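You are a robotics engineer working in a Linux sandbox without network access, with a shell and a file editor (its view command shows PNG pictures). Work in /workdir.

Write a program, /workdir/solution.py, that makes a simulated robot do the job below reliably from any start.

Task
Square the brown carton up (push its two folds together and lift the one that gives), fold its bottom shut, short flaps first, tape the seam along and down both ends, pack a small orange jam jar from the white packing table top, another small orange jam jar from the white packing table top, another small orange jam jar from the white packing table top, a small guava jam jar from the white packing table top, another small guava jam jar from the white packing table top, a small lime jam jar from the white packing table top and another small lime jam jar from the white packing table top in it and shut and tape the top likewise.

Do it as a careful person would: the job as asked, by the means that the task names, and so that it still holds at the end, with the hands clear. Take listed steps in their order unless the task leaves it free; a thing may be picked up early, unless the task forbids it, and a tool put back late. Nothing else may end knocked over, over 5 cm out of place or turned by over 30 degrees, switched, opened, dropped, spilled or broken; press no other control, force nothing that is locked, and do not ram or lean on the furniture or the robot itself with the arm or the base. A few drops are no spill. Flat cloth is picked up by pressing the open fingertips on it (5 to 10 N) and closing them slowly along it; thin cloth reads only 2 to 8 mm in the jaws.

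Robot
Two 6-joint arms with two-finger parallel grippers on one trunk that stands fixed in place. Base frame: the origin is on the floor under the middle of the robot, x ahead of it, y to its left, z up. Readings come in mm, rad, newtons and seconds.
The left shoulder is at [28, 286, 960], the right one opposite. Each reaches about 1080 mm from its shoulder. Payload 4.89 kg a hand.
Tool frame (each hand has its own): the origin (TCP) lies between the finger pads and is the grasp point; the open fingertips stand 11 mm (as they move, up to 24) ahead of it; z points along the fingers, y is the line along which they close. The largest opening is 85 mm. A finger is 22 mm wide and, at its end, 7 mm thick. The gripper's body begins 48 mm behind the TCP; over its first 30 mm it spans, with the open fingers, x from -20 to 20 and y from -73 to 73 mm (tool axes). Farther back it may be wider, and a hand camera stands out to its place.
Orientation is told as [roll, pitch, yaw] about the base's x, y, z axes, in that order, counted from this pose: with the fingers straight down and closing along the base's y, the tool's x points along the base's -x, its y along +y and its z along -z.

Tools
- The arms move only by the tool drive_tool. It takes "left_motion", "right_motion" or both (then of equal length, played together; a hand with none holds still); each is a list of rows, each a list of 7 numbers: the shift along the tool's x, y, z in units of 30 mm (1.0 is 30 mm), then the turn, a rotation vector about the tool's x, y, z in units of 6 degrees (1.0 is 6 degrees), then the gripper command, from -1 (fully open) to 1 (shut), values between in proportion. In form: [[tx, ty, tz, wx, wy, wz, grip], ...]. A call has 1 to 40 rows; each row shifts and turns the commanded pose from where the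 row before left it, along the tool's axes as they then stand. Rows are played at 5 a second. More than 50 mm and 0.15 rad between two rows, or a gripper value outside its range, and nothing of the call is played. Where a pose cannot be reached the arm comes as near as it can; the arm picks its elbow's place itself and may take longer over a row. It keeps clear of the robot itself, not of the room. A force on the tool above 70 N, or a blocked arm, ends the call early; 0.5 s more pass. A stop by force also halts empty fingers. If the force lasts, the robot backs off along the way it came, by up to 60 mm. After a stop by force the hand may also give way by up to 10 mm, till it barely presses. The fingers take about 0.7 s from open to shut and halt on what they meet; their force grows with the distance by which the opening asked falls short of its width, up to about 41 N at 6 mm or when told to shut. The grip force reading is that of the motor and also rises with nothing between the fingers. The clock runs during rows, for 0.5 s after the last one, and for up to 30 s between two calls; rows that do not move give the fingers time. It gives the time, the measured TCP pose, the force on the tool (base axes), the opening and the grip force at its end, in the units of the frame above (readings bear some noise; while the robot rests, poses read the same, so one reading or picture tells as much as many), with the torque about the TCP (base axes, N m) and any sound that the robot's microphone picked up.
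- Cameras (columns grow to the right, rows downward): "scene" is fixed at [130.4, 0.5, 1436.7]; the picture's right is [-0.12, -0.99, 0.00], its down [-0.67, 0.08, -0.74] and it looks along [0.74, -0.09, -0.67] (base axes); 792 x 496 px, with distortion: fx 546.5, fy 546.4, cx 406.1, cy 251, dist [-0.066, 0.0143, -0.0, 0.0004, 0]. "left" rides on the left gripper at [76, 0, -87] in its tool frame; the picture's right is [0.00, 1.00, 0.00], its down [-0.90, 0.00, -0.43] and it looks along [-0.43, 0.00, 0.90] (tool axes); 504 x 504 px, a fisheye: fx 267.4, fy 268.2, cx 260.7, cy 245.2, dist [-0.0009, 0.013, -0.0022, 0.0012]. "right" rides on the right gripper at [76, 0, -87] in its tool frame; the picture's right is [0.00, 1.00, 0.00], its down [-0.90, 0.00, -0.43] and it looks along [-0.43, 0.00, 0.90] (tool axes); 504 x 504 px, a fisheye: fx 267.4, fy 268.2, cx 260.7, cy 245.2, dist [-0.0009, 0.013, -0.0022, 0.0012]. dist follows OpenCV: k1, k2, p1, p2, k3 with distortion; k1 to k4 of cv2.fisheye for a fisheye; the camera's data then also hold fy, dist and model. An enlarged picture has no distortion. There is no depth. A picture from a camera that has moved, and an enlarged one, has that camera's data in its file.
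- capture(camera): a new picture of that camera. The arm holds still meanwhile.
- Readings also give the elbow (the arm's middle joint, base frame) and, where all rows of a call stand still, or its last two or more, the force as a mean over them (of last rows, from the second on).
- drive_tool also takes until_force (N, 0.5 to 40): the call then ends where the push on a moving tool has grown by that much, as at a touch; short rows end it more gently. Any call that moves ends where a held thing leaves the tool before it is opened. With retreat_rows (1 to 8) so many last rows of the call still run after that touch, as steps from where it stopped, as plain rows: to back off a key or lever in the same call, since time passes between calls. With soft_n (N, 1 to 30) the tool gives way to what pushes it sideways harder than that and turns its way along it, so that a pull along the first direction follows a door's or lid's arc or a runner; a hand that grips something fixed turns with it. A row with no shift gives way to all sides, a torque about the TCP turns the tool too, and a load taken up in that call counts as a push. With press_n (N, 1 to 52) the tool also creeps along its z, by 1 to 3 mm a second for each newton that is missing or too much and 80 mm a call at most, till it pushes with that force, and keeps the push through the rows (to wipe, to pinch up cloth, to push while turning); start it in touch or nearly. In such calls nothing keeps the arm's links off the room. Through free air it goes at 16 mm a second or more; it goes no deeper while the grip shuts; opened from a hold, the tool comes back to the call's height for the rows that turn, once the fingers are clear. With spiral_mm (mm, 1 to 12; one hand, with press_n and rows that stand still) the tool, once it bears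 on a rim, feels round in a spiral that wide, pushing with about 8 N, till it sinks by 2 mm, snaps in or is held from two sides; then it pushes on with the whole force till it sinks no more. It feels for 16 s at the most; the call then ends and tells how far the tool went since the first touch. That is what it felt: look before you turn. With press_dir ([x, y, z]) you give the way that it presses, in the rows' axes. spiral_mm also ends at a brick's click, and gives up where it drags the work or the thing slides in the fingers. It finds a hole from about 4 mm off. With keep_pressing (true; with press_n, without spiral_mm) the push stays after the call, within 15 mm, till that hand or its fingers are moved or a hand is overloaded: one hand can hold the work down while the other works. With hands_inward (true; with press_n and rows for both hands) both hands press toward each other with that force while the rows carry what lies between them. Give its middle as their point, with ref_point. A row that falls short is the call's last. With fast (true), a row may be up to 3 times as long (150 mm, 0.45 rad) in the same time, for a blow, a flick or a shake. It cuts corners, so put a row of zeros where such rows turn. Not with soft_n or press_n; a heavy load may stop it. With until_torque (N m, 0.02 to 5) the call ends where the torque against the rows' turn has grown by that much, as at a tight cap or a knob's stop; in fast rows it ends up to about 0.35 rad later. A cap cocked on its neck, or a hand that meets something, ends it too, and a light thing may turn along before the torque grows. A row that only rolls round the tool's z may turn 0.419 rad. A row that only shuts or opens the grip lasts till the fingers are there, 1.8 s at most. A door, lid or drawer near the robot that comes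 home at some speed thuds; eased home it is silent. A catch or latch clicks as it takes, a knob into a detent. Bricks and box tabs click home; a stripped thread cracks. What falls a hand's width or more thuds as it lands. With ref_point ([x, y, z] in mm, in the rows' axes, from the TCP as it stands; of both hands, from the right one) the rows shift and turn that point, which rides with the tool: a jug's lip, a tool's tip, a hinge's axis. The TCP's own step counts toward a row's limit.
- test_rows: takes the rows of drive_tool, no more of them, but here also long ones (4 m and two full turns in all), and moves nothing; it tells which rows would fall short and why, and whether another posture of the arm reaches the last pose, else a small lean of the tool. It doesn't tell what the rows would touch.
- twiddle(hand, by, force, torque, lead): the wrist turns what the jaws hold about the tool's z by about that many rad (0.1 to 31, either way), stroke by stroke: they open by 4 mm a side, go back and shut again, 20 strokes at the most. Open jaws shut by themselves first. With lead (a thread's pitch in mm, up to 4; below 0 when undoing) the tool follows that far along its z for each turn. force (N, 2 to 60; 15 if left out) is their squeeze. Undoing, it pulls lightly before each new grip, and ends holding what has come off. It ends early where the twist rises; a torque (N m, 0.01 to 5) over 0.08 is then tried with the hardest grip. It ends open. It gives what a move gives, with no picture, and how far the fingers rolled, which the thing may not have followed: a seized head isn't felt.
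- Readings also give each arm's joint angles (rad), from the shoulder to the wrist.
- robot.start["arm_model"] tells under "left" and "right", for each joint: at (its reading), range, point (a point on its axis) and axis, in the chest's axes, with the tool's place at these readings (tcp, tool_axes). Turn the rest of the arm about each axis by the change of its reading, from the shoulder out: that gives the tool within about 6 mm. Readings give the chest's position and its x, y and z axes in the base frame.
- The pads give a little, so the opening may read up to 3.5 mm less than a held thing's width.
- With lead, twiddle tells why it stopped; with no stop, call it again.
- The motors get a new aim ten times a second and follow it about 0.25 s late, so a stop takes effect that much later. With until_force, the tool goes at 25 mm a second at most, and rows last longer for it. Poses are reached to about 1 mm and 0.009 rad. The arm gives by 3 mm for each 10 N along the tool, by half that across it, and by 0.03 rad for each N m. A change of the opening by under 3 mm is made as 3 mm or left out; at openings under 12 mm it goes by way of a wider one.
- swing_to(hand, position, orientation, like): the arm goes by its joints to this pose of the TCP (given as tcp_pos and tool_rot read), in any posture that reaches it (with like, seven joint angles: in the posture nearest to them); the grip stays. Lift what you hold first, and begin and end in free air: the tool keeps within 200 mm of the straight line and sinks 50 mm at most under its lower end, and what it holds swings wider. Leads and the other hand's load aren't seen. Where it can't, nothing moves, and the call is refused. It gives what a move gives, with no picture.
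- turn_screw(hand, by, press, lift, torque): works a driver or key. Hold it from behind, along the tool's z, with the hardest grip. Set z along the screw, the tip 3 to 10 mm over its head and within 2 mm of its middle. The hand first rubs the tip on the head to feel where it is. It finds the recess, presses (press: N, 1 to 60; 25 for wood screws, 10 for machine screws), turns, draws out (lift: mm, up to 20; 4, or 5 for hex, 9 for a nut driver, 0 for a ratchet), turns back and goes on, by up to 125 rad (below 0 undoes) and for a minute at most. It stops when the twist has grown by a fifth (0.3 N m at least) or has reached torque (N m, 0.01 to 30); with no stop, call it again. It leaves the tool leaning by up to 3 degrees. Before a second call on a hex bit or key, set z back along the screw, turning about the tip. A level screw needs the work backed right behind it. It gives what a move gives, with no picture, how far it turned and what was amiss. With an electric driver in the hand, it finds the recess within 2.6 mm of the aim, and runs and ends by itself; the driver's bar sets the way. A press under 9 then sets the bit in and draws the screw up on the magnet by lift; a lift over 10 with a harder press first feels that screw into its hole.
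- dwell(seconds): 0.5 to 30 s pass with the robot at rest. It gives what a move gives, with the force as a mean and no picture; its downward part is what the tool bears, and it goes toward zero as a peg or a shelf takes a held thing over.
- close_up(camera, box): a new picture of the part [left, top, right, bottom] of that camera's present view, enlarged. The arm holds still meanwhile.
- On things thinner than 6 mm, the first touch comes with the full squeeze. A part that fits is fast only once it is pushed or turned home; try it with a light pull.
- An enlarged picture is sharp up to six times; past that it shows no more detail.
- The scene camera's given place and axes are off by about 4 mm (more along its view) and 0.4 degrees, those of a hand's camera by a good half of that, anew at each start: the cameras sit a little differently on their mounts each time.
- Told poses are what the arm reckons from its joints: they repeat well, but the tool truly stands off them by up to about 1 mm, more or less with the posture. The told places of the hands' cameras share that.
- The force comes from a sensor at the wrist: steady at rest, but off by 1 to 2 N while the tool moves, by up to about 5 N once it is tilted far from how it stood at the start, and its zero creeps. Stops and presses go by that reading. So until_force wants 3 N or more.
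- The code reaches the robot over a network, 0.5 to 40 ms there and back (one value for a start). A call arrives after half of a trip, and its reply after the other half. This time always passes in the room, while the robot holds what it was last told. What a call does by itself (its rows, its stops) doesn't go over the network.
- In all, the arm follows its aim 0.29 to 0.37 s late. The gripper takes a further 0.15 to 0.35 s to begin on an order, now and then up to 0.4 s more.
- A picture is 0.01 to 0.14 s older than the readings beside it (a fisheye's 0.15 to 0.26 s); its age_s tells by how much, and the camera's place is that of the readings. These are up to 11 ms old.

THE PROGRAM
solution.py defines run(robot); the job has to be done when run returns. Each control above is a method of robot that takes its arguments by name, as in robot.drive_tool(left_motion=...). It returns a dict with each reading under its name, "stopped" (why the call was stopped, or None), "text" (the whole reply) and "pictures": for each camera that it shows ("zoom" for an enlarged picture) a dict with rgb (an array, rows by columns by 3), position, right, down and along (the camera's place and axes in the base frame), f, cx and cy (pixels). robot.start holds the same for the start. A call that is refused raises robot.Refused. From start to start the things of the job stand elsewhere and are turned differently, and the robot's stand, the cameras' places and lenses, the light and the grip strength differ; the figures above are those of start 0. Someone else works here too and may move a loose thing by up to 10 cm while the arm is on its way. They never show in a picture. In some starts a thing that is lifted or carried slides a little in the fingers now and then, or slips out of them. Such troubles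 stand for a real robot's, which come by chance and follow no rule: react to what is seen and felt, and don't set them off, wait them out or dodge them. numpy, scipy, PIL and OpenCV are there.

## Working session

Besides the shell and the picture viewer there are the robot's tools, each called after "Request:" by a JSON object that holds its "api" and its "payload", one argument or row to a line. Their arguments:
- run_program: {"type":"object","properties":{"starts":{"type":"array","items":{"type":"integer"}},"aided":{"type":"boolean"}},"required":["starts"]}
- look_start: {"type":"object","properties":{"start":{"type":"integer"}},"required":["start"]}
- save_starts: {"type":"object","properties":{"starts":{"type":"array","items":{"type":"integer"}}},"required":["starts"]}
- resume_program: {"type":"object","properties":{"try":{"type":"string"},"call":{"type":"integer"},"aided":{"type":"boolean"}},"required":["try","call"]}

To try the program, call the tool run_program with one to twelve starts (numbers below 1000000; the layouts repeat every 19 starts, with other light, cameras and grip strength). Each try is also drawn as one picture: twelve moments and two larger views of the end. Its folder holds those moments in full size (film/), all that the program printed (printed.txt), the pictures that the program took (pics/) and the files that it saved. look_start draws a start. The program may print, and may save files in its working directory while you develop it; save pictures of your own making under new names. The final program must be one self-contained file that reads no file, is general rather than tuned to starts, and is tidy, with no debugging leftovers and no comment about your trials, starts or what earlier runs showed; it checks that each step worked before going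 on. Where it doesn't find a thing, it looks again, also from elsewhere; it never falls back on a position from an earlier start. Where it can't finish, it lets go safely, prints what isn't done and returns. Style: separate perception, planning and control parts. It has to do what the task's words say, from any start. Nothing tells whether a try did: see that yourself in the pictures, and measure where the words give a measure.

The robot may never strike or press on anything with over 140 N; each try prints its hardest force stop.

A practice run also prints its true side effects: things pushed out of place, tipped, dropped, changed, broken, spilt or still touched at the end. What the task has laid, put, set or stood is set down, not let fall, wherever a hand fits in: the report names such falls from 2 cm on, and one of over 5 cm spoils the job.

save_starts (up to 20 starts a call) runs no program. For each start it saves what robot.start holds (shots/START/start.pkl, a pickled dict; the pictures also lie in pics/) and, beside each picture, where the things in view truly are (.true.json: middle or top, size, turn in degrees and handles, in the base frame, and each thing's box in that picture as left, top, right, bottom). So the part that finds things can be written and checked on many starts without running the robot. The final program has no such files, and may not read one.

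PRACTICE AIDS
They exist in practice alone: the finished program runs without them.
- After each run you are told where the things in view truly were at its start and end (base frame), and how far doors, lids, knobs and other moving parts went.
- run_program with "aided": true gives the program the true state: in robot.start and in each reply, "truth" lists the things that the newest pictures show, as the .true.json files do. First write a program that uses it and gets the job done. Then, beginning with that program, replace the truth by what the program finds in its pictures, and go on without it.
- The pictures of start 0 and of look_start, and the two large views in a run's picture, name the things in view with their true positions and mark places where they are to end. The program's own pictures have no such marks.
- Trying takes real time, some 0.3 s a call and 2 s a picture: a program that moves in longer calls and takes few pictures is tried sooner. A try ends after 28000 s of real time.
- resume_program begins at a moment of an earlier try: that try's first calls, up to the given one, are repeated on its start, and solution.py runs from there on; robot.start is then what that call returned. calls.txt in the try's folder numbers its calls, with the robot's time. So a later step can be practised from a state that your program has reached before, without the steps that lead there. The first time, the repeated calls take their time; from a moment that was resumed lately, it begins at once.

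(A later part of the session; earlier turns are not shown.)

```bash
cd /workdir && cat src/p3_things.py src/p4_plans.py
```

```text
# ----------------------------------------------------------------------------
# The shapes of the things
# ----------------------------------------------------------------------------

LONG, WIDE, CARD = 210.0, 140.0, 3.5
FLAP_END = 114.0                      # from the middle of the walls to the edge of a straight flap
HINGE = 39.0                          # from the middle of the walls to a short flap's hinge
LID = HINGE + 5.75                    # from the middle of the walls to the outside of the shut long flaps
FLAPS = {'near': (0, 106.75, 0, 72.0), 'far': (180, 106.75, 0, 72.0),       # heading, distance, height, length
         'right': (90, 71.75, 4, 71.0), 'left': (-90, 71.75, 4, 71.0)}
JAR_RADIUS, JAR_HEIGHT = 21.5, 52.0
JAR_LYING = pose((-JAR_HEIGHT / 2, 0, JAR_RADIUS), ry(90))
JAR_ORDER = ['orange'] * 3 + ['guava'] * 2 + ['lime'] * 2
JAR_SLOTS = [(76, 0, 90), (-76, 0, 90), (44, 40, 0), (-44, 40, 0), (0, 0, 0),     # x, y, the jaws' closing line
             (44, -40, 0), (-44, -40, 0)]
TABLE_SIZE, TABLE_BOARD = (760.0, 600.0), 22.0
LEAFLET_SLOPE = unit((0, 136, 264))

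GUN_GRIPS = [pose((-45, -17.8, 33), ry(-tilt) @ DOWN @ rz(180)) for tilt in (35, 20)]       # the firmer one first
GUN_ROLLER, ROLLER_RADIUS = vec(141.5, -50.4, 29), 12.0
GUN_PARTS = [((-140, -18, 29), (-30, -18, 29), 18), ((36, 11, 29), (36, 11, 29), 55), ((90, -30, 29), (135, -45, 29), 26)]


def hinge(top, flap):
    """A flap's hinge frame (x inward, z up); top lies between the upper short hinges, x along the seam."""
    angle, distance, height, _ = FLAPS[flap]
    return top @ pose((0, 0, height), rz(angle)) @ shift(-distance)


def outline(low, high):
    """Points along the twelve edges of a box."""
    grid = np.array(list(itertools.product(*[np.linspace(a, b, int((b - a) / 22) + 2) for a, b in zip(low, high)])))
    return grid[(np.isclose(grid, low) | np.isclose(grid, high)).sum(1) >= 2]


OUTSIDE = vec(LONG / 2 + CARD, WIDE / 2 + CARD)
FLAT_OUTLINE = outline((-LONG / 2, -FLAP_END, 0), (LONG / 2 + WIDE, FLAP_END, 12))
TUBE_OUTLINE = outline((-OUTSIDE[0] - 6, -FLAP_END, -OUTSIDE[1]), (OUTSIDE[0] + 6, FLAP_END, OUTSIDE[1]))
BOX_OUTLINE = outline((*-OUTSIDE, -FLAP_END), (*OUTSIDE, LID))
BOTTOM_UP, UPRIGHT = shift(z=FLAP_END + HINGE), shift(z=LID + HINGE)     # from the table to the upper short hinges


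def unknown_solids():
    """All that may stand on or beside a table, before anything has been found."""
    return [Solid(np.eye(4), (200, -2000, -700), (2000, 2000, 275))]


def table_solids():
    return [Solid(np.eye(4), (-20, -10, -80), (TABLE_SIZE[0] + 20, TABLE_SIZE[1], 0))]


def surroundings():
    """Space past the table's back and its far corner, where furniture may stand."""
    return [Solid(np.eye(4), (TABLE_SIZE[0] + 15, 110, -700), (2000, 2000, 170)),
            Solid(np.eye(4), (TABLE_SIZE[0] + 55, 150, -700), (2000, 2000, 255)),
            Solid(np.eye(4), (-1000, TABLE_SIZE[1] - 20, -700), (2000, 2000, 275))]


def leaflet_solids(foot):
    """The standing leaflet; foot lies in the middle of its front edge."""
    return [Solid(foot, (-216, -5, 0), (216, 200, 268), [(np.cross((1, 0, 0), LEAFLET_SLOPE), vec(0, -5, 0))])]


def gun_solids(gun):
    return [Solid(gun, (-155, -30, 0), (-15, -5, 48)), Solid(gun, (-16, -42, 0), (90, 64, 58)),
            Solid(gun, (90, -64, 0), (155, -10, 58))]


def jar_solids(places):
    corners = [rz(angle)[0] for angle in range(45, 360, 90)]
    return [Solid(shift(*p[:2]), (-JAR_RADIUS, -JAR_RADIUS, 0), (JAR_RADIUS, JAR_RADIUS, JAR_HEIGHT),
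                  [(n, JAR_RADIUS * n) for n in corners]) for p in places]


def carried(frame, parts):
    """Capsules given in a thing's frame, as seen from the tool that holds it at frame."""
    return [(apply(inv(frame), a), apply(inv(frame), b), r) for a, b, r in parts]


SHUT, STRAIGHT = (90.0,) * 4, (0.0,) * 4


@dataclasses.dataclass(frozen=True, eq=False)
class Carton:
    """The carton as it is on the table.

    It lies on a long wall, with place under that wall, while pitch is None; else place lies under its middle and
    it is tipped by pitch. The angles of the flaps at its two ends are in the order of FLAPS."""

    place: np.ndarray
    pitch: float = 0.0
    corner: float = 90.0
    upper: tuple = STRAIGHT
    lower: tuple = STRAIGHT

    def but(self, **changes):
        return dataclasses.replace(self, **changes)

    @property
    def middle(self):
        """The frame of its middle: x along the long walls, z toward the upper end."""
        if self.pitch is None:
            return self.place @ pose((WIDE / 2 * cos(self.corner), 0, CARD + WIDE / 2 * sin(self.corner)), rx(90))
        height = OUTSIDE[0] if self.pitch else LID if self.lower == SHUT else FLAP_END
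        return self.place @ pose((0, 0, height), ry(self.pitch))

    @property
    def lying(self):
        """The frame of its middle, with y toward the lower end."""
        return self.middle @ turn(rx(-90))

    @property
    def top(self):
        return self.middle @ shift(z=HINGE)

    def panels(self):
        """The four walls and eight flaps, as frames and half sizes."""
        across, middle = WIDE / 2 * vec(cos(self.corner), sin(self.corner), 0), self.middle
        sides = [((-LONG / 2, 0, 0), self.corner - 90), ((LONG / 2, 0, 0), self.corner + 90), (-across, 90), (across, -90)]
        boxes = []
        for (at, angle), width, (_, _, height, length), upper, lower in zip(
                sides, (WIDE, WIDE, LONG, LONG), FLAPS.values(), self.upper, self.lower):
            wall = middle @ pose(at, rz(angle)) @ shift(-CARD / 2)
            boxes.append((wall, (CARD / 2, width / 2, HINGE + height)))
            for end, fold in ((1, upper), (-1, lower)):
                flap = wall @ pose((0, 0, end * (HINGE + height)), ry(end * fold)) @ shift(z=end * length / 2)
                boxes.append((flap, (CARD / 2, width / 2 - CARD * (width == WIDE), length / 2)))
        return boxes

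    def solids(self):
        """Obstacles for the arms: the walls as one block, and each flap."""
        panels = self.panels()
        low, high = ((-LONG / 2, -FLAP_END, 0), (LONG / 2 + WIDE, FLAP_END, 14))
        if self.corner < 10:
            return [Solid(self.place, low, high)]
        slant = WIDE / 2 * abs(cos(self.corner))
        half = vec(OUTSIDE[0] + slant, WIDE / 2 * sin(self.corner) + CARD, LID) + 2
        return [Solid(self.middle, -half, half)] + [Solid(frame, -vec(*size) - 4, vec(*size) + 4)
                                                    for i, (frame, size) in enumerate(panels) if i % 3]


# ----------------------------------------------------------------------------
# Planning: the motions of each step, each in several variants
# ----------------------------------------------------------------------------

def raised(poses, height):
    return {h: shift(z=height) @ M for h, M in poses.items()}


def together(waypoints):
    return {h: [w[h] for w in waypoints] for h in waypoints[0]}


def slide_plans(flat, goal):
    """Both hands press on the flat carton and slide it; flat lies under its lower long wall."""
    for y, right, spins in itertools.product((0, -30, 35, 75), (170, 120), ((0, 0), (0, 180), (180, 180))):
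        def at(frame, z):
            return {h: frame @ pose((x, y, z + top + tip_length(60)), DOWN @ rz(spin))
                    for h, x, top, spin in zip(HANDS, (-55, right), (9, 12), spins)}

        plan = Plan(dict.fromkeys(HANDS, 60), ('table', 'carton')).add('start', at(flat, 90))
        plan.add('lower', at(flat, 8)).add('press', at(flat, -3), speed=25, rest=1)
        plan.add('slide', at(goal, -3), speed=60, spin=15)
        yield plan.add('leave', at(goal, 70))


OVERBEND, STANDING_CORNER = 141.0, 89.0
FOLD_FINGERS = np.array([(x, y, 45) for x in (-LONG / 2 - 27, LONG / 2 + WIDE + 27) for y in (-32, -16, 0, 16, 32)])


def square_shift(corner):
    """How far the carton is slid to the right while it opens, so that the left hand has room."""
    return np.interp(corner, [25, 80], [0, 115])


def fold_tips(flat, corner, slope, push, spins):
    """Fingertip edges on both folds, with the carton's corner at this angle and its lower wall at this slope."""
    along, normal = vec(cos(corner - slope), 0, sin(corner - slope)), vec(-sin(corner - slope), 0, cos(corner - slope))
    foot = vec(LONG / 2 + square_shift(corner), 0, CARD + np.interp(slope, [0, 10], [0, 3]))
    lean = np.interp(corner, [35, 95], [0, 30])
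    left = foot + LONG * vec(-cos(slope), 0, sin(slope)) + CARD * normal + lean / 3 * along
    left[2] = max(left[2] - np.interp(corner, [35, 60], [5.5, 0]), 1.5 + 2 * FINGER * sin(lean))
    right = foot + WIDE * along - CARD * normal
    right[2] = max(1.5, right[2] - np.interp(corner, [15, 60], [6, 16]))
    right[0] += 16 * np.tan(np.radians(max(corner - slope - 90, 0))) - push
    return {'left': flat @ pose(left, ry(-lean)) @ pose((-FINGER, 0, tip_length(30)), DOWN @ rz(spins[0])),
            'right': flat @ pose(right) @ pose((FINGER, 0, tip_length(30)), DOWN @ rz(spins[1]))}


def square_plan(place, corner, spins, slack=0.0):
    """Push the folds together, lift the right one, and bend on past square so that the carton stays open."""
    def at(corner, slope=0):
        push = np.interp(corner, [2, 8, 16, 30, 50], [slack + 25, slack + 22, slack + 8, slack, 0])
        return fold_tips(flat, corner, slope, push, spins)

    def moved(poses, left, right):
        return {h: pose(flat[:3, :3] @ d) @ poses[h] for h, d in zip(HANDS, (left, right))}

    first = 2 if corner < 12 else corner
    flat = place @ shift(-square_shift(first))
    on = fold_tips(flat, first, 0, 0, spins)
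    beside = moved(on, (-5, 0, 0), (5, 0, 0))
    slopes = np.linspace(0, OVERBEND - 95, 8)
    plan = Plan(dict.fromkeys(HANDS, 30), ('table', 'carton'), spins=spins, on=on['right'], end=flat @ shift(square_shift(90)))
    plan.add('start', raised(beside, 80)).add('lower', raised(beside, 60)).add('lower', raised(beside, 3), guard=8)
    plan.add('beside', beside, speed=25).add('beside', {'left': on['left']}, speed=25)
    if first == 2:
        plan.add('touch', {'right': fold_tips(flat, 2, 0, 18, spins)['right']}, speed=12, until_force=6)
        plan.add('push', {'right': at(2)['right']}, speed=25)
        plan.add('push', together([at(c) for c in (5, 8, 12, 16)]), speed=60, rest=2)
    plan.add('open', together([at(c) for c in range(20, 96, 5) if c > first]), speed=60, rest=1)
    plan.add('bend', together([at(95 + s, s) for s in slopes[1:]]), speed=60, rest=8)
    plan.add('bend', together([at(95 + s, s) for s in slopes[-2::-1]]), speed=60)
    clear = moved(at(95), (-20, 0, 10), (40, 0, 0))
    plan.add('leave', clear, speed=40)
    return plan.add('leave', moved(clear, (-25, 0, 60), (0, 0, 50)))


def square_plans(place, corner=2):
    return (square_plan(place, corner, (0, s)) for s in (0, 180))


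def stand_way(lying, place):
    """The poses that the carton's middle passes as it is stood on its top flaps."""
    way = [blend(lying, place @ pose((0, 0, FLAP_END), rx(-90)), s) for s in np.linspace(0, 1, 10)]
    for M in way:
        M[2, 3] = np.abs(M[2, :3]) @ (OUTSIDE[0], FLAP_END, OUTSIDE[1]) + 10
    return way


def stand_plans(lying, place, corner=85.0):
    """The left hand pinches the left bottom flap and stands the carton on its top flaps."""
    way = stand_way(lying, place)
    way = [M @ pose((-FLAPS['near'][1], 0, 0), ry(90 - c)) for M, c in zip(way, np.linspace(corner, STANDING_CORNER, len(way)))]
    for pitch, side in itertools.product((55, 40, 28), (-1, 1)):
        grip = aim_tool((0, -92, -15), (0, sin(pitch), -cos(pitch)), (0, -side, 0))
        first, last = shift(z=lying[2, 3] - way[0][2, 3]) @ way[0] @ grip, shift(z=-10) @ way[-1] @ grip
        plan = Plan({'left': 50}, ('carton',)).add('start', {'left': first @ shift(z=-90)})
        plan.add('reach', {'left': first @ shift(z=-60)}).add('reach', {'left': first}, guard=8)
        plan.add('turn', {'left': [M @ grip for M in way]}, speed=100, spin=35)
        plan.add('set', {'left': last}, speed=20, until_force=6)
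        yield plan.add('leave', {'left': last @ shift(z=-80)})


def flap_tip(frame, angle, radius, lean, clear=0.0, side=0.0, gap=0.0, spin=0, pad=False):
    """Tool pose that holds a flap at this angle from outside; frame is its hinge and the hand leans outward.

    The push comes from the edge of the fingertips or, with pad, from the pad of the outer finger."""
    half = 3.5 if pad else FINGER
    along, normal = vec(sin(angle), 0, cos(angle)), vec(-cos(angle), 0, sin(angle))
    across, finger = vec(cos(lean), 0, sin(lean)), vec(-sin(lean), 0, cos(lean))
    if angle + lean >= 0:
        tip = radius * along + (CARD / 2 + clear + half * abs(normal @ across)) * normal
    else:
        tip = 72 * along - (72 - radius) * finger - (CARD / 2 + clear + half) * across
    tip = tip + (0, side, 0) + (gap / 2 + half) * pad * across
    return frame @ pose(tip, ry(-lean)) @ pose((0, 0, tip_length(gap)), DOWN @ rz(spin))


def sweep(opened, last):
    """The angles that a flap passes from where it stands."""
    first = -opened - 12 if opened else 0
    return np.linspace(first, last, int((last - first) / 10) + 2)


def short_flap_plans(top, opened):
    """Both hands fold the short flaps; the right one, wide open, then holds them both down."""
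    for right_lean, (turned, left_lean), (mine, other, side, spin) in itertools.product(
            (25, 5), ((0, 15), (180, 15), (0, 0), (180, 0)), (('near', 'far', -20, -90), ('far', 'near', 20, 90))):
        def right(angle, lean=None, clear=0):
            lean = np.interp(angle, [10, 60], [right_lean, 25]) if lean is None else lean
            radius = np.interp(angle, [50, 90], [55, 60.5])
            return flap_tip(hinge(top, mine), angle, radius, lean, clear, side, 85, spin, pad=True)

        def left(angle, clear=0):
            radius, lean = np.interp(angle, [40, 90], [53, 47]), np.interp(angle, [0, 90], [left_lean, 40])
            return flap_tip(hinge(top, other), angle, radius, lean, clear, spin=turned)

        angles = sweep(opened, 100)
        clear = 8 if opened else 22
        outside = {'left': left(angles[0], clear), 'right': right(angles[0], clear=clear)}
        plan = Plan({'left': 0, 'right': 85}, ('carton', 'hand'))
        plan.add('start', {h: M @ shift(z=-65) for h, M in outside.items()}).add('lower', outside, guard=8)
        plan.add('fold', {'left': [left(a) for a in angles], 'right': [right(a) for a in angles]}, speed=50, rest=1)
        plan.add('bridge', {'right': [right(97, a) for a in (15, 7, 0)] + [shift(z=-8) @ right(97, 0)]}, speed=50, rest=1)
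        plan.add('leave', {'left': [left(70), left(70) @ shift(z=-70)]}, speed=120)
        yield plan.add('release', {'right': shift(z=90) @ right(97, 0)}, speed=120)


def long_flap_plan(hand, top, opened, radii, leans, **tool):
    angles = sweep(opened, 90)

    def at(angle, clear=0):
        radius = np.interp(angle, [-20, 0, 30, 90], [55 if opened else radii[0], *radii])
        return flap_tip(hinge(top, hand), angle, radius, np.interp(angle, [0, 90], leans), clear, **tool)

    outside = at(angles[0], 8 if opened else 22)
    plan = Plan({hand: tool.get('gap', 0)}, ('carton', 'hand')).add('start', {hand: outside @ shift(z=-65)})
    plan.add('lower', {hand: outside}, guard=8)
    return plan.add('fold', {hand: [at(a) for a in angles]}, speed=40, rest=1), at(90)


def left_flap_plans(top, opened):
    """The left hand folds the left long flap, from its middle, and stays on it until it is relieved."""
    for leans in ((20, 45), (12, 41), (5, 37)):
        plan, shut = long_flap_plan('left', top, opened, (67, 59, 42), leans)
        plan.add('press', {'left': shift(z=-8) @ shut}, speed=30, rest=1)
        yield plan.add('leave', {'left': [shift(z=10) @ shut, shift(z=20) @ shut @ shift(z=-70)]}, speed=100)


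def two_tips(top, first, second, lean):
    """Tool pose with the fingertips' lower corners at two points, leaning to the right of their line."""
    first, second = vec(*first), vec(*second)
    along = unit(second - first)
    aside = unit(np.cross(along, UP))
    up = np.cross(aside, along)
    z, x = -(cos(lean) * up + sin(lean) * aside), cos(lean) * aside - sin(lean) * up
    gap = np.linalg.norm(second - first) - 7
    return top @ aim_tool((first + second) / 2 - FINGER * x - tip_length(gap) * z, z, x)


def right_flap_plans(top, opened):
    """The right hand folds the right long flap and holds both long flaps, with a fingertip on each.

    Once the tape has joined them, it goes aside to the right flap's edge, out of the gun's way."""
    surface = LID - HINGE
    for leans, aside in (((15, 45), 50), ((5, 25), 40), ((-8, 10), 33)):
        def across(first, second, y=14, away=0, x=42):
            return {'right': two_tips(top, (x, y - away, surface + first), (x + 50, -14 - away, surface + second), 45)}

        def edge(z, away=0):
            return {'right': two_tips(top, (-28, -56 - away, surface + z), (28, -56 - away, surface + z), aside)}

        plan, shut = long_flap_plan('right', top, opened, (67, 62, 57), leans, side=-50, gap=50)
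        plan.add('hold', together([across(7, 0, -12, x=25), across(7, 0), across(-5, -5)]), speed=40, spin=20, rest=2)
        plan.add('aside', across(6, 6), speed=40).add('aside', together([across(10, 10, away=65), edge(12, 8)]), speed=100)
        plan.add('aside', together([edge(4), edge(-5)]), speed=30, rest=1)
        yield plan.add('leave', {'right': [edge(12)['right'], edge(20)['right'] @ shift(z=-70)]}, speed=80)


def seam_point(s):
    """The roller's middle and the carton's normal, s mm along the seam from the near wall's upper edge."""
    edge, rim = vec(-LONG / 2 - CARD, -CARD / 2), vec(-LONG / 2, LID - HINGE)
    marks = np.cumsum([ROLLER_RADIUS * np.radians(25), np.linalg.norm(rim - edge), ROLLER_RADIUS * np.radians(65)])
    angle = np.interp(s, [0, *marks], [0, 25, 25, 90])
    normal = vec(-cos(angle), sin(angle))
    point = edge + (rim - edge) * np.interp(s, marks[:2], [0, 1]) + (max(s - marks[2], 0), min(s, 0))
    return point + ROLLER_RADIUS * normal, normal


SEAM_TOP = 27.1                       # where the flat part of the seam begins


def roller_give(tilt, normal):
    """How far the roller yields for each newton that pushes it along normal; most of it is a turn of the wrist."""
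    soft, normal = vec(cos(tilt + 10), sin(tilt + 10)), vec(*normal)
    return 0.3 * normal + 1.6 * soft * (soft @ normal)


def gun_pose(top, grip, centre, tilt, normal=(0, 0), push=0.0):
    """Tool pose that pushes the roller at centre (x, z) against normal; the gun's nose leads by tilt."""
    x, z = vec(*centre) - push * roller_give(tilt, normal)
    R = ry(-tilt) @ np.c_[[0, 0, -1], [-1, 0, 0], [0, 1, 0]]
    return top @ pose(vec(x, 0, z) - R @ GUN_ROLLER, R) @ grip


ROLLER_PUSHES = {'on': (0, (-1, 0), 5.0), 'top': (-33, (0, 1), 7.0), 'round': (-48, (1, 0), 5.5)}   # tilt, normal, newtons
CUT_TILTS = (-44, -40, -36, -32)


def tape_plan(top, grip):
    """The left hand rolls the tape up the near wall, along the seam and down the far wall, and cuts it."""
    first, flat, last = (push for _, _, push in ROLLER_PUSHES.values())

    def along(s, push=None):
        centre, normal = seam_point(s)
        push = np.interp(s, [10, 28], [first, flat]) if push is None else push
        return gun_pose(top, grip, centre, np.interp(s, [-25, 10, 40, 150, 240], [0, -25, -35, -35, -42]), normal, push)

    def wall(z, push=last, tilt=-48):
        return gun_pose(top, grip, (LONG / 2 + CARD + ROLLER_RADIUS, z), tilt, (1, 0), push)

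    plan = Plan({'left': 22}, ('carton', 'hand'), {'left': carried(grip, GUN_PARTS)})
    plan.add('start', {'left': pose(top[:3, :3] @ (-35, 0, 25)) @ along(-33, -6)})
    plan.add('near', {'left': along(-33, -6)}, rest=2).add('on', {'left': along(-33)}, speed=20, rest=2)
    plan.add('up', {'left': [along(s) for s in (-26, -20, -14, -8, *np.arange(-4, 29, 2.5))]}, speed=35, spin=15)
    plan.add('top', {'left': along(34)}, speed=20, spin=15, rest=2).add('join', {'left': along(48)}, speed=20, rest=1)
    plan.add('along', {'left': [along(s) for s in np.linspace(60, SEAM_TOP + LONG, 8)]}, speed=40, spin=15, rest=1)
    plan.add('over', {'left': [gun_pose(top, grip, c, -42) for c in ((123, 24), (132, 12))] + [wall(-8, -5, -44)]}, speed=40, rest=2)
    plan.add('round', {'left': wall(-8)}, speed=20, rest=2).add('down', {'left': wall(-52)}, speed=22, rest=1)
    for tilt in CUT_TILTS:
        plan.add(f'cut {tilt}', {'left': wall(-52, tilt=tilt)}, speed=40, spin=15, rest=1)
    away = pose(top[:3, :3] @ (22, 0, 0)) @ wall(-52, tilt=-38)
    return plan.add('leave', {'left': away}, speed=30).add('leave', {'left': shift(z=90) @ away}, speed=100)


def drooped(grip, angle):
    """The grip on the gun after its nose has sunk in the jaws."""
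    return pose(grip[:3, 3], ry(-angle) @ grip[:3, :3])


def gun_plan(gun, grip):
    """Straight down onto the gun's handle, and up with it; the same way puts it back."""
    at = gun @ grip
    plan = Plan({'left': 55}, ('gun',)).add('start', {'left': at @ shift(z=-90)})
    plan.add('reach', {'left': at @ shift(z=-50)}).add('reach', {'left': at}, until_force=8)
    return plan.add('lift', {'left': shift(z=110) @ at}, speed=100)


class Carry:
    """One lift of the carton whose bottom is shut; start and goal lie on the table under its middle.

    It is tipped from one pitch to another: 0 is bottom up, a quarter turn either way is on end, a half turn is upright."""

    def __init__(self, start, goal, pitches):
        self.start, self.goal, self.pitches = start, goal, pitches

    def middle(self, s, clear=0.0):
        """The frame of the carton's middle, not tipped, and its pitch, at this share of the way."""
        pitch = np.interp(s, [0, 1], self.pitches)
        return blend(self.start, self.goal, s) @ shift(z=clear - (BOX_OUTLINE @ ry(pitch)[2]).min()), pitch

    def swept(self):
        middles = [self.middle(s, 12) for s in np.linspace(0.1, 1, 7)]
        return np.vstack([apply(M @ turn(ry(pitch)), BOX_OUTLINE) for M, pitch in middles])

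    def plans(self, hand):
        """One hand's part: the carton is held by its long walls, between the fingertips of both hands."""
        normal = vec(0, 1 if hand == 'left' else -1, 0)
        first, last, way = self.middle(0), self.middle(1), [self.middle(s, 12) for s in np.linspace(0, 1, 10)]
        for (lean, spin), offset in itertools.product(((50, 0), (35, 180), (65, 0), (50, 180), (65, 180), (80, 0)),
                                                      (0, -15, 15, -30, 30, -45, 45)):
            z, x = -(sin(lean) * normal + cos(lean) * UP), sin(lean) * UP - cos(lean) * normal
            tool = aim_tool(OUTSIDE[1] * normal - FINGER * x - tip_length(50) * z, z, x) @ turn(rz(spin))

            def at(middle, push, clear=0):
                frame, pitch = middle
                return {hand: frame @ pose(clear * UP - push * normal, ry(offset + pitch - np.mean(self.pitches))) @ tool}

            plan = Plan({hand: 50}, ('carton',)).add('start', at(first, -45, 50))
            plan.add('reach', at(first, -14), speed=120).add('squeeze', at(first, 2), speed=20, rest=2)
            plan.add('carry', together([at(middle, 2) for middle in way]), speed=80, spin=25)
            plan.add('set', at(last, 2), speed=20, rest=1).add('leave', at(last, -20), speed=40)
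            yield plan.add('leave', at(last, -45, 50))


SPREAD, SPREAD_REST = 100.0, 52.0     # how far the top flaps are bent outward, and about where they then stay
SPREAD_PAIRS = (('near', 'far'), ('left', 'right'))


def spread_plans(top, pair):
    """Both hands bend two facing flaps outward, so that the hand has room inside the carton."""
    for flaps, leans, spins in itertools.product((pair, pair[::-1]), ((20, 20), (5, 25), (25, 5)),
                                                 itertools.product((0, 180), repeat=2)):
        def at(angle, clear=0):
            tips = {}
            for h, flap, lean, spin in zip(HANDS, flaps, leans, spins):
                along, normal = vec(-sin(angle), 0, cos(angle)), vec(cos(angle), 0, sin(angle))
                corner = 42 * along + (CARD / 2 + clear) * normal
                tips[h] = hinge(top, flap) @ pose(corner, ry(-lean)) @ pose((FINGER, 0, tip_length(0)), DOWN @ rz(spin))
            return tips

        plan = Plan(dict.fromkeys(HANDS, 0), ('carton',)).add('start', raised(at(0, 22), 55)).add('lower', at(0, 22), guard=8)
        plan.add('bend', together([at(a) for a in np.linspace(0, SPREAD, 10)]), speed=50, rest=8)
        yield plan.add('leave', together([at(70), at(45), raised(at(35), 55)]), speed=80)


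JAR_GRIP = JAR_HEIGHT + 4             # height of the grasp point over a jar's foot
JAR_UPRIGHT = pose((0, 0, JAR_GRIP), DOWN)
RIGHTING, RELAYING = (45, 55, 35), (90, 70, 110, 130)     # leans on a lying jar: it can then be stood up, or only laid elsewhere


def pick_plan(foot, grip):
    """The right hand takes the jar whose foot has this frame."""
    at = foot @ grip
    plan = Plan({'right': 64}, ('table',), grip=grip).add('start', {'right': at @ shift(z=-70)})
    plan.add('reach', {'right': at @ shift(z=-32)}, speed=100).add('reach', {'right': at}, until_force=10)
    return plan.add('lift', {'right': shift(z=75) @ at}, speed=100)


def pick_plans(place, leans, first=0):
    """Take a standing jar by its lid and shoulder; the hand leans about its closing line, which is turned from first."""
    for lean, angle in itertools.product(leans, sorted(range(-180, 180, 15), key=abs)):
        depth = np.interp(abs(lean), [0, 40], [0, 16])
        yield pick_plan(shift(*place), pose((0, 0, JAR_GRIP - depth), rz(first + angle) @ ry(lean) @ DOWN))


def lying_pick_plans(foot, leans):
    """Take a lying jar by its sides; the hand leans so far from the jar's axis, beyond its lid."""
    for lean, spin in itertools.product(leans, (0, 180)):
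        yield pick_plan(foot, pose((-6, 0, 28), ry(-lean) @ DOWN @ rz(spin)))


def jar_parts(grip):
    return carried(grip, [((0, 0, 21), (0, 0, 31), 24)])


def put_plans(feet, grip, height, touch):
    """Lower the held jar from this height until its foot has one of these frames."""
    for foot in feet:
        at = foot @ grip
        plan = Plan({'right': 49}, touch, {'right': jar_parts(grip)}, at=at, foot=foot).add('start', {'right': shift(z=height) @ at})
        plan.add('lower', {'right': shift(z=min(height, 90)) @ at}, speed=100)
        plan.add('set', {'right': shift(z=-8) @ at}, until_force=4)
        yield plan.add('leave', {'right': [at @ shift(z=-30), shift(z=height - 30) @ at @ shift(z=-30)]}, speed=100)


def pack_plans(top, slot, grip=JAR_UPRIGHT):
    """Lower an upright jar into its place in the open carton."""
    x, y, angle = slot
    floor = -2 * HINGE + CARD / 2 - CARD * (abs(x) < LONG / 2 - 70)
    inward = -np.sign(y if angle == 0 else x) or 1
    first = -90 * inward if angle == 0 else 90 + 90 * inward
    return put_plans([top @ pose((x, y, floor), rz(a)) for a in (first, first + 180)], grip, 165, ('carton', 'table'))


def look_plans(hand, target, source, now, distance):
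    """Poses from which the hand's camera sees target, about from the direction of source; the nearest to now first."""
    toward = np.degrees(np.arctan2(source[1] - target[1], source[0] - target[0])) + (-15 if hand == 'left' else 15)
    found = []
    for rise, aside, roll, farther in itertools.product((60, 72, 50, 85), (0, 25, -25, 50, -50), range(0, 360, 45), (0, 70)):
        back = rz(toward + aside) @ vec(cos(rise), 0, sin(rise))
        tool = aim_tool(target + (distance + farther) * back, -back, UP) @ pose(R=rz(roll)) @ shift(*-CAMERA_AT)
        turned = np.degrees(np.linalg.norm(rotvec(now[:3, :3].T @ tool[:3, :3])))
        found.append((abs(rise - 60) + abs(aside) / 2 + farther / 4 + turned / 5, tool))
    return [Plan({hand: 85}).add('start', {hand: tool}) for _, tool in sorted(found, key=lambda f: f[0])]


def feel_plans(hand):
    """Touch the table lightly with the fingertips, wherever it is free."""
    for v, u, spin in itertools.product((50, 120, 200, 280), range(60, 701, 40), range(0, 360, 45)):
        tip = pose((u, v, tip_length(30)), rz(spin) @ DOWN)
        plan = Plan({hand: 30}, ('table',)).add('start', {hand: shift(z=90) @ tip})
        plan.add('lower', {hand: shift(z=25) @ tip}, speed=100)
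        plan.add('touch', {hand: shift(z=-25) @ tip}, speed=15, until_force=4)
        yield plan.add('leave', {hand: shift(z=90) @ tip}, speed=100)
```

```bash
cd /workdir && cat src/p4b_layout.py src/p6_control.py src/p6b_mover.py
```

```text
# ----------------------------------------------------------------------------
# Planning: where on the table each stage takes place
# ----------------------------------------------------------------------------

def roomiest(choices, stages, enough=12.0):
    """The first choice that leaves every stage enough margin, else about the one whose tightest stage has the most."""
    stages, choice, most = list(stages), None, -30.0
    for candidate in choices:
        least = np.inf
        for i, stage in enumerate(stages):
            least = min(least, stage(candidate))
            if least < min(most + 1.5, enough):
                stages.insert(0, stages.pop(i))
                break
        else:
            choice, most = candidate, least
            if most >= enough:
                break
    return choice, most


def apart(a, b):
    """How unlike two places on the table are, in mm; a degree counts as two."""
    return np.linalg.norm(a[:2, 3] - b[:2, 3]) + 2 * abs(wrap(heading(a) - heading(b)))


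class Layout:
    """Places are frames on the table under the carton's middle, with x along the seam and away from the robot."""

    def __init__(self, room):
        self.room = room

    def places(self, angle):
        """Places along the table's front, first those before the robot with the seam at this angle to its gaze."""
        found = []
        for turned, u, back in itertools.product(range(-30, 31, 10), range(220, 541, 30), (0, 20, 45, 75)):
            direction = heading(self.room.chest) + angle + turned
            v = np.abs(rz(direction)[1, :2]) @ OUTSIDE - 6 + back
            aside = apply(inv(self.room.chest), (u, v, 0))[1]
            found.append((abs(turned) * 3 + abs(aside) / 2 + abs(back - 20), pose((u, v, 0), rz(direction))))
        return [place for _, place in sorted(found, key=lambda f: f[0])]

    def stage(self, plans, *gone):
        plans, room = list(plans), self.room.without('carton', *gone)
        return lambda place: room.best(plans, place)[1]

    def closing(self, top, opened, *gone):
        """The stages of folding and taping one end."""
        tapes = [[self.stage([tape_plan(top, drooped(grip, a))], 'gun', *gone) for a in (0, 7)] for grip in GUN_GRIPS]
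        return [lambda place: self.room.clearance(apply(place, BOX_OUTLINE + (0, 0, FLAP_END))) - 5,
                lambda place: max(min(stage(place) for stage in both) for both in tapes),
                *[self.stage(plans(top, opened), *gone) for plans in (right_flap_plans, left_flap_plans, short_flap_plans)]]

    def gun_grip(self, top):
        """The firmest grip on the gun that leaves room to tape, also if the gun sinks in the jaws."""
        room = self.room.without('gun')
        return max(GUN_GRIPS, key=lambda grip: min(6, *[room.margin(tape_plan(top, drooped(grip, a))) for a in (0, 7)]))

    def holding(self, pitch):
        return [self.stage(Carry(np.eye(4), np.eye(4), (pitch, pitch)).plans(h)) for h in HANDS]

    def bottom_place(self, lying, corner):
        """Where to fold and tape the bottom of the squared carton."""
        stages = [*self.closing(BOTTOM_UP, 0), *self.holding(0), lambda place: self.standing(lying, place, corner)[1]]
        return roomiest(self.places(60), stages, 10.0)

    def top_place(self):
        spreads = [self.stage(spread_plans(UPRIGHT, pair)) for pair in SPREAD_PAIRS]
        packs = [self.stage(pack_plans(UPRIGHT, slot), 'jars') for slot in JAR_SLOTS]
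        return roomiest(self.places(60), [*self.closing(UPRIGHT, SPREAD_REST, 'jars'), *spreads, *self.holding(180), *packs], 7.0)

    def standing(self, lying, place, corner):
        """The best way to stand the carton at place, either way round, and its margin."""
        found = []
        for goal in (place, place @ turn(rz(180))):
            plan, margin = self.room.best(stand_plans(lying, goal, corner))
            swept = np.vstack([apply(M, TUBE_OUTLINE) for M in stand_way(lying, goal)[1:]])
            found.append((plan, min(margin, self.room.clearance(swept))))
        return max(found, key=lambda f: f[1])

    def squaring_place(self, flat):
        """Where to square the flat carton; it stays if there is room."""
        def borne(goal):
            return apply(goal, [(-LONG / 2, -50, 0), (LONG / 2 + WIDE, -50, 0)])[:, 1].min() + 10

        def free(goal):
            return min((self.room.clearance(apply(blend(flat, goal, s), FLAT_OUTLINE)) + 8) / s - 8 for s in (0.2, 0.4, 0.7, 1))

        def slid(goal):
            return Room.AMPLE if goal is flat else self.room.best(slide_plans(flat, goal))[1]

        def midway(v, angle):
            row = [pose((u, v, 0), rz(angle)) for u in range(250, 411, 4)]
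            return max(row, key=lambda goal: min(self.room.clearance(apply(goal, FOLD_FINGERS)), 18) - apart(flat, goal) / 200)

        goals = [flat] + sorted((midway(v, a) for v in range(70, 231, 15) for a in range(-30, 31, 6)), key=lambda g: apart(flat, g))
        return roomiest(goals, [borne, free, self.stage(square_plans(np.eye(4))), slid], 4.0)

    def carrying(self, carry):
        """The plan of both hands for one lift, and its margin."""
        plan = Plan.beside(*[self.room.best(carry.plans(h))[0] for h in HANDS])
        return plan, min(self.room.clearance(carry.swept()), self.room.margin(plan))

    def turning(self, start, pitch, goal):
        """The next lift on the way from start, at this pitch, to upright at goal; it passes a place with room to tip."""
        def lifts(between, way):
            stops = [(start, 0), (between, 0), (between, way), (between, 2 * way), (goal, 2 * way)]
            return [Carry(a, b, (p, q)) for (a, p), (b, q) in zip(stops, stops[1:])]

        def margin(carry):
            swept = self.room.clearance(carry.swept())
            return swept if swept < -20 else self.carrying(carry)[1]

        if abs(pitch) == 180:
            return Carry(start, goal, (pitch, pitch))
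        if pitch:
            near = [start] + sorted(self.places(25), key=lambda place: apart(start, place))[:40]
            choices = [Carry(start, place, (pitch, 2 * pitch)) for place in [goal] + near]
            return roomiest(choices, [margin], 2.0)[0]
        choices = (lifts(*c) for c in itertools.product([start] + self.places(25), (-90, 90)))
        steps, least = roomiest(choices, [lambda steps, i=i: margin(steps[i]) for i in (2, 1, 0, 3)], 3.0)
        if steps is None:
            return None
        direct = Carry(start, steps[1].goal, steps[1].pitches)
        return direct if margin(direct) > min(least, 3.0) - 1 or steps[0].goal is start else steps[0]

    def jar_spot(self, grip, near):
        """Plans to put the held jar on a free spot: standing if the grip allows it, else lying with its lid to the hand.

        It can be taken from straight above there, or so that it can be stood up."""
        stands = grip[2, 2] < -0.5

        def feet(spot):
            return [pose(spot, rz(angle)) @ (np.eye(4) if stands else JAR_LYING) for angle in range(0, 360, 30)]

        def putting(spot):
            chosen = [foot for foot in feet(spot) if stands or self.room.best(lying_pick_plans(foot, RIGHTING))[1] > 3]
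            return put_plans(chosen, grip, 75, ('table',))

        solids = list(itertools.chain(*self.room.without('table').solids.values()))
        spots = sorted(grid(range(420, 721, 30), range(50, 291, 30), 0), key=lambda p: np.linalg.norm(p - near))
        spot, _ = roomiest(spots, [lambda p: min(solid.distance(p + 26 * UP) for solid in solids) - 55,
                                   lambda p: self.room.best(pick_plans(p, (0,)))[1], lambda p: self.room.best(putting(p))[1]], 7.0)
        if spot is None:
            raise Trouble('there is no free spot for a jar')
        return putting(spot)

    def easiest_pick(self, places, others, first):
        """Of the jars at these places, the one that the hand takes with the least lean, and its plan."""
        best, room = (None, None, -np.inf), self.room.without('jars')
        for lean, place in itertools.product((0, 15, 30, 45), places):
            room.solids['jars'] = jar_solids([other for other in others if other is not place])
            plan, margin = room.best(pick_plans(place, {lean, -lean}, first))
            if margin > best[2] + 1:
                best = place, plan, margin
            if best[2] > 3:
                break
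        return best


# ----------------------------------------------------------------------------
# Control: rows for the two arms
# ----------------------------------------------------------------------------

class Stopped(Trouble):
    """A motion ended before its last row."""


class Dropped(Trouble):
    """A held thing has left the hand."""


class Hands:
    """Drives both arms; poses are given in the work frame."""

    RATE, LONGEST, WIDEST, MOST_ROWS = 5.0, 48.0, 0.145, 40

    def __init__(self, robot):
        self.robot, self.reply, self.frame = robot, robot.start, np.eye(4)
        self.command = {h: self.measured(h) for h in HANDS}
        self.opening = dict.fromkeys(HANDS, 85.0)
        self.held, self.lost, self.heard = {}, {}, ''          # the shape of what a hand holds; where it lost a thing

    def measured(self, hand):
        turned = Rotation.from_euler('xyz', self.reply[hand + '_tool_rot']).as_matrix()
        return pose(self.reply[hand + '_tcp_pos'], turned @ DOWN)

    def pose(self, hand):
        return inv(self.frame) @ self.measured(hand)

    def aim(self, hand):
        return inv(self.frame) @ self.command[hand]

    def force(self, hand):
        return self.frame[:3, :3].T @ self.reply[hand + '_contact_force']

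    def gap(self, hand):
        return self.reply[hand + '_finger_gap']

    def chest(self):
        return inv(self.frame) @ pose(self.reply['chest position'], np.transpose(self.reply['chest axes']))

    def call(self, control, **arguments):
        try:
            reply = getattr(self.robot, control)(**arguments)
        except self.robot.Refused as refusal:
            raise Stopped(f'a call was refused ({refusal})') from refusal
        if 'left_tcp_pos' in reply:
            self.reply = reply
        self.heard += ' '.join(line for line in reply['text'].splitlines() if line.startswith('heard'))
        return reply

    def settle(self, hands):
        """In free air a hand stands where it was sent; if not, the account of its aim is set right."""
        for h in hands:
            if np.linalg.norm((self.measured(h) - self.command[h]) * (100, 100, 100, 1)) > 2.5:
                self.command[h] = self.measured(h)

    def grip(self, gaps, rows=1):
        self.opening.update(gaps)
        self.call('drive_tool', **{h + '_motion': [self.row(h, np.eye(4))] * rows for h in gaps})

    def take(self, hand, widths, parts=()):
        """Shut the fingers; tells whether they hold something between these widths."""
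        self.grip({hand: 0}, 2)
        if widths[0] < self.gap(hand) < widths[1]:
            self.held[hand] = parts
        return hand in self.held

    def release(self, hand, gap):
        self.held.pop(hand, None)
        self.grip({hand: gap}, 2)

    def drop(self, hand):
        del self.held[hand]
        self.lost[hand] = self.pose(hand)[:3, 3]
        raise Dropped(f'the {hand} hand has lost what it held')

    def row(self, hand, step):
        grip = float(np.clip(1 - 2 * self.opening[hand] / 85, -1, 1))
        return [*map(float, step[:3, 3] / 30), *map(float, np.degrees(rotvec(step[:3, :3])) / 6), grip]

    def length(self, a, b, speed, spin):
        """How many rows the step from pose a to pose b takes."""
        return max(np.linalg.norm(a[:3, 3] - b[:3, 3]) / min(speed / self.RATE, self.LONGEST),
                   np.linalg.norm(rotvec(a[:3, :3].T @ b[:3, :3])) / min(np.radians(spin) / self.RATE, self.WIDEST))

    def move(self, paths, speed=150.0, spin=40.0, rest=0, guard=None, **options):
        """Go through the waypoints, all hands in step; tells whether a touch that was asked for ended it.

        With guard, nothing is to be touched: a push of so many newtons stops the hands."""
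        if guard and self.move(paths, speed, spin, rest, until_force=guard):
            raise Stopped('a hand has met something')
        if guard:
            return False
        paths = {h: np.reshape(p, (-1, 4, 4)) for h, p in paths.items()}
        rows = {h: [self.aim(h)] for h in paths}
        for i in range(max(map(len, paths.values()))):
            steps = {h: (rows[h][-1], p[min(i, len(p) - 1)]) for h, p in paths.items()}
            count = max(1, int(np.ceil(max(self.length(a, b, speed, spin) for a, b in steps.values()) - 1e-6)))
            for h, (a, b) in steps.items():
                rows[h] += [blend(a, b, (j + 1) / count) for j in range(count)]
        return self.drive({h: r + [r[-1]] * rest for h, r in rows.items()}, **options)

    def follow(self, paths, speed=240.0, spin=42.0):
        """Run along finely sampled paths in as few rows as the pace allows."""
        count = len(next(iter(paths.values())))
        at = np.cumsum([0] + [1e-6 + max(self.length(p[i], p[i + 1], speed, spin) for p in paths.values())
                              for i in range(count - 1)])
        marks = np.interp(np.linspace(0, at[-1], int(at[-1] / 0.97) + 2)[1:], at, np.arange(count))
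        index = np.minimum(marks.astype(int), count - 2)
        self.move({h: [blend(p[i], p[i + 1], m - i) for i, m in zip(index, marks)] for h, p in paths.items()}, speed, spin, 2)

    def drive(self, poses, **options):
        count = len(next(iter(poses.values()))) - 1
        for first in range(0, count, self.MOST_ROWS):
            last = min(first + self.MOST_ROWS, count)
            rows = {h + '_motion': [self.row(h, inv(p[i]) @ p[i + 1]) for i in range(first, last)] for h, p in poses.items()}
            reply = self.call('drive_tool', **rows, **options)
            stopped = reply['stopped'] or 'a pose was out of reach' * ('out of reach' in reply['text'])
            touched = 'until_force' in options and 'as was asked' in stopped
            if stopped:
                self.command = {h: self.measured(h) for h in HANDS}
            for h, p in poses.items():
                if touched or not stopped:
                    self.command[h] = self.frame @ (self.nearest(p[first:last + 1], self.pose(h)) if touched else p[last])
            for h in self.held:
                if self.gap(h) < 1 or f'({h} hand): the held thing left' in stopped:
                    self.drop(h)
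            if touched:
                return True
            if 'the held thing left' in stopped:
                done = first + int(re.search(r'row (\d+)', stopped)[1])
                return self.move({h: p[done:] for h, p in poses.items()}, 240, 42, **options)
            if stopped:
                raise Stopped(stopped)
        return False

    @staticmethod
    def nearest(poses, reached):
        """The pose on a path that lies nearest to the one reached."""
        line = [blend(a, b, s) for a, b in zip(poses, poses[1:]) for s in np.linspace(0, 1, 11)]
        return min(line, key=lambda M: np.linalg.norm((M - reached) * (60, 60, 60, 1)))

    def reaches(self, plan):
        """Whether the robot itself finds the plan's poses in reach from here."""
        count = len(next(iter(plan.frames.values())))
        index = np.unique(np.linspace(0, count - 1, self.MOST_ROWS).round().astype(int))
        rows = {h + '_motion': [self.row(h, inv(a) @ b) for a, b in zip([self.aim(h), *p[index]], p[index])]
                for h, p in plan.frames.items()}
        return 'fall short' not in self.call('test_rows', **rows)['text']

    def play(self, plan, *names):
        """Play a plan's strokes of these names, or all after its start."""
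        touched = False
        for name, paths, pace in plan.strokes[1:]:
            if name in names or not names:
                touched = self.move(paths, **pace)
        return touched


# ----------------------------------------------------------------------------
# Control: moving through free air
# ----------------------------------------------------------------------------

class Mover:
    """Chooses among a step's variants and brings the hands to their start."""

    LEAST = -6.0

    def __init__(self, hands, room):
        self.hands, self.room = hands, room

    def joints(self, hand, at=None):
        return self.room.arms[hand].joints([self.hands.aim(hand) if at is None else at])[0][0]

    def others(self):
        return {h: (self.joints(h), self.hands.gap(h)) for h in HANDS}

    def choose(self, plans, what, busy=False):
        """The best variant; a hand that has no part in it makes way, unless it is busy."""
        plan, margin = self.room.best(plans, others=self.others())
        if margin < self.room.AMPLE and not busy and len(plan.gaps) == 1:
            alone, free = self.room.best(plans)
            if free > margin + 1:
                self.make_way(alone)
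                plan, margin = self.room.best(plans, others=self.others())
        if margin < self.LEAST:
            raise Trouble(f'there is no room to {what}')
        return plan

    def parking(self, hand):
        """Poses high up on the hand's own side, from the inmost one outward, and their joint angles."""
        stands = np.array([(a, 0.0, 1.7, 1.7, 1.57, self.joints(hand)[5] / 2) for a in (0.2, -0.1, -0.4, -0.7)])
        return list(zip(self.room.arms[hand].chain(stands)[0], stands))

    def make_way(self, plan):
        """Park the hand that has no part in this plan clear of it; if the other one bars its way, that goes first."""
        (working,) = plan.gaps
        idle = OTHER[working]
        parked, _ = max(self.parking(idle), key=lambda p: min(self.room.margin(plan, others={idle: (p[1], 85)}), 40))
        try:
            self.travel({idle: parked})
        except Stopped:
            self.travel({working: self.parking(working)[1][0]})
            self.travel({idle: parked})

    def travel(self, poses, gaps=None):
        """Go to these poses through free air, and set the openings on the way; if stopped, go by another way."""
        gaps = gaps or {}
        widest = {h: max(self.hands.gap(h), gaps.get(h, 0)) for h in HANDS}
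        for attempt in range(3):
            start, goal = {h: self.joints(h) for h in poses}, {h: self.joints(h, M) for h, M in poses.items()}
            path = self.room.route(start, goal, widest, self.hands.held, self.others(), attempt)
            if path is None:
                break
            self.hands.opening.update(gaps)
            with contextlib.suppress(Stopped):
                self.hands.follow({h: [*self.room.arms[h].chain(q[:-1])[0], poses[h]] for h, q in path.items()})
                return self.hands.settle(poses)
        raise Stopped('there is no free way for the arms')

    def withdraw(self):
        """After a mishap: draw both hands back from whatever they were at, as far as nothing is in the way."""
        for h in HANDS:
            if self.room.margins({h: self.joints(h)[None]}, {h: self.hands.gap(h)}, self.hands.held)[0] < 20:
                back = self.hands.pose(h) @ shift(z=-30)
                with contextlib.suppress(Stopped):
                    self.hands.move({h: [shift(z=8) @ back, shift(z=70) @ back]}, guard=12)

    def begin(self, plans, what, busy=False):
        """Bring the hands to the start of the best variant that is in reach, and return it."""
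        plans = list(plans)
        for _ in range(min(len(plans), 4)):
            plan = self.choose(plans, what, busy)
            with contextlib.suppress(Stopped):
                self.travel(plan.start, {h: gap for h, gap in plan.gaps.items() if h not in self.hands.held})
                if self.hands.reaches(plan):
                    return plan
            plans.remove(plan)
        raise Trouble(f'the arms do not reach to {what}')

    def look(self, targets, roll=0, distance=340.0):
        """Bring these hands to where their cameras see these points, rolled by about that much from now."""
        poses, others = {}, {h: state for h, state in self.others().items() if h not in targets}
        for h, target in targets.items():
            plans = look_plans(h, target, self.room.arms[h].place, self.hands.aim(h) @ turn(rz(roll)), distance)
            for plan in plans:
                plan.held = self.hands.held
            plan, margin = self.room.best(plans, others=others)
            if margin > 0:
                poses[h] = plan.start[h]
                others = {**others, h: (self.joints(h, poses[h]), 85)}
        if poses:
            with contextlib.suppress(Stopped):
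                self.travel(poses)
```

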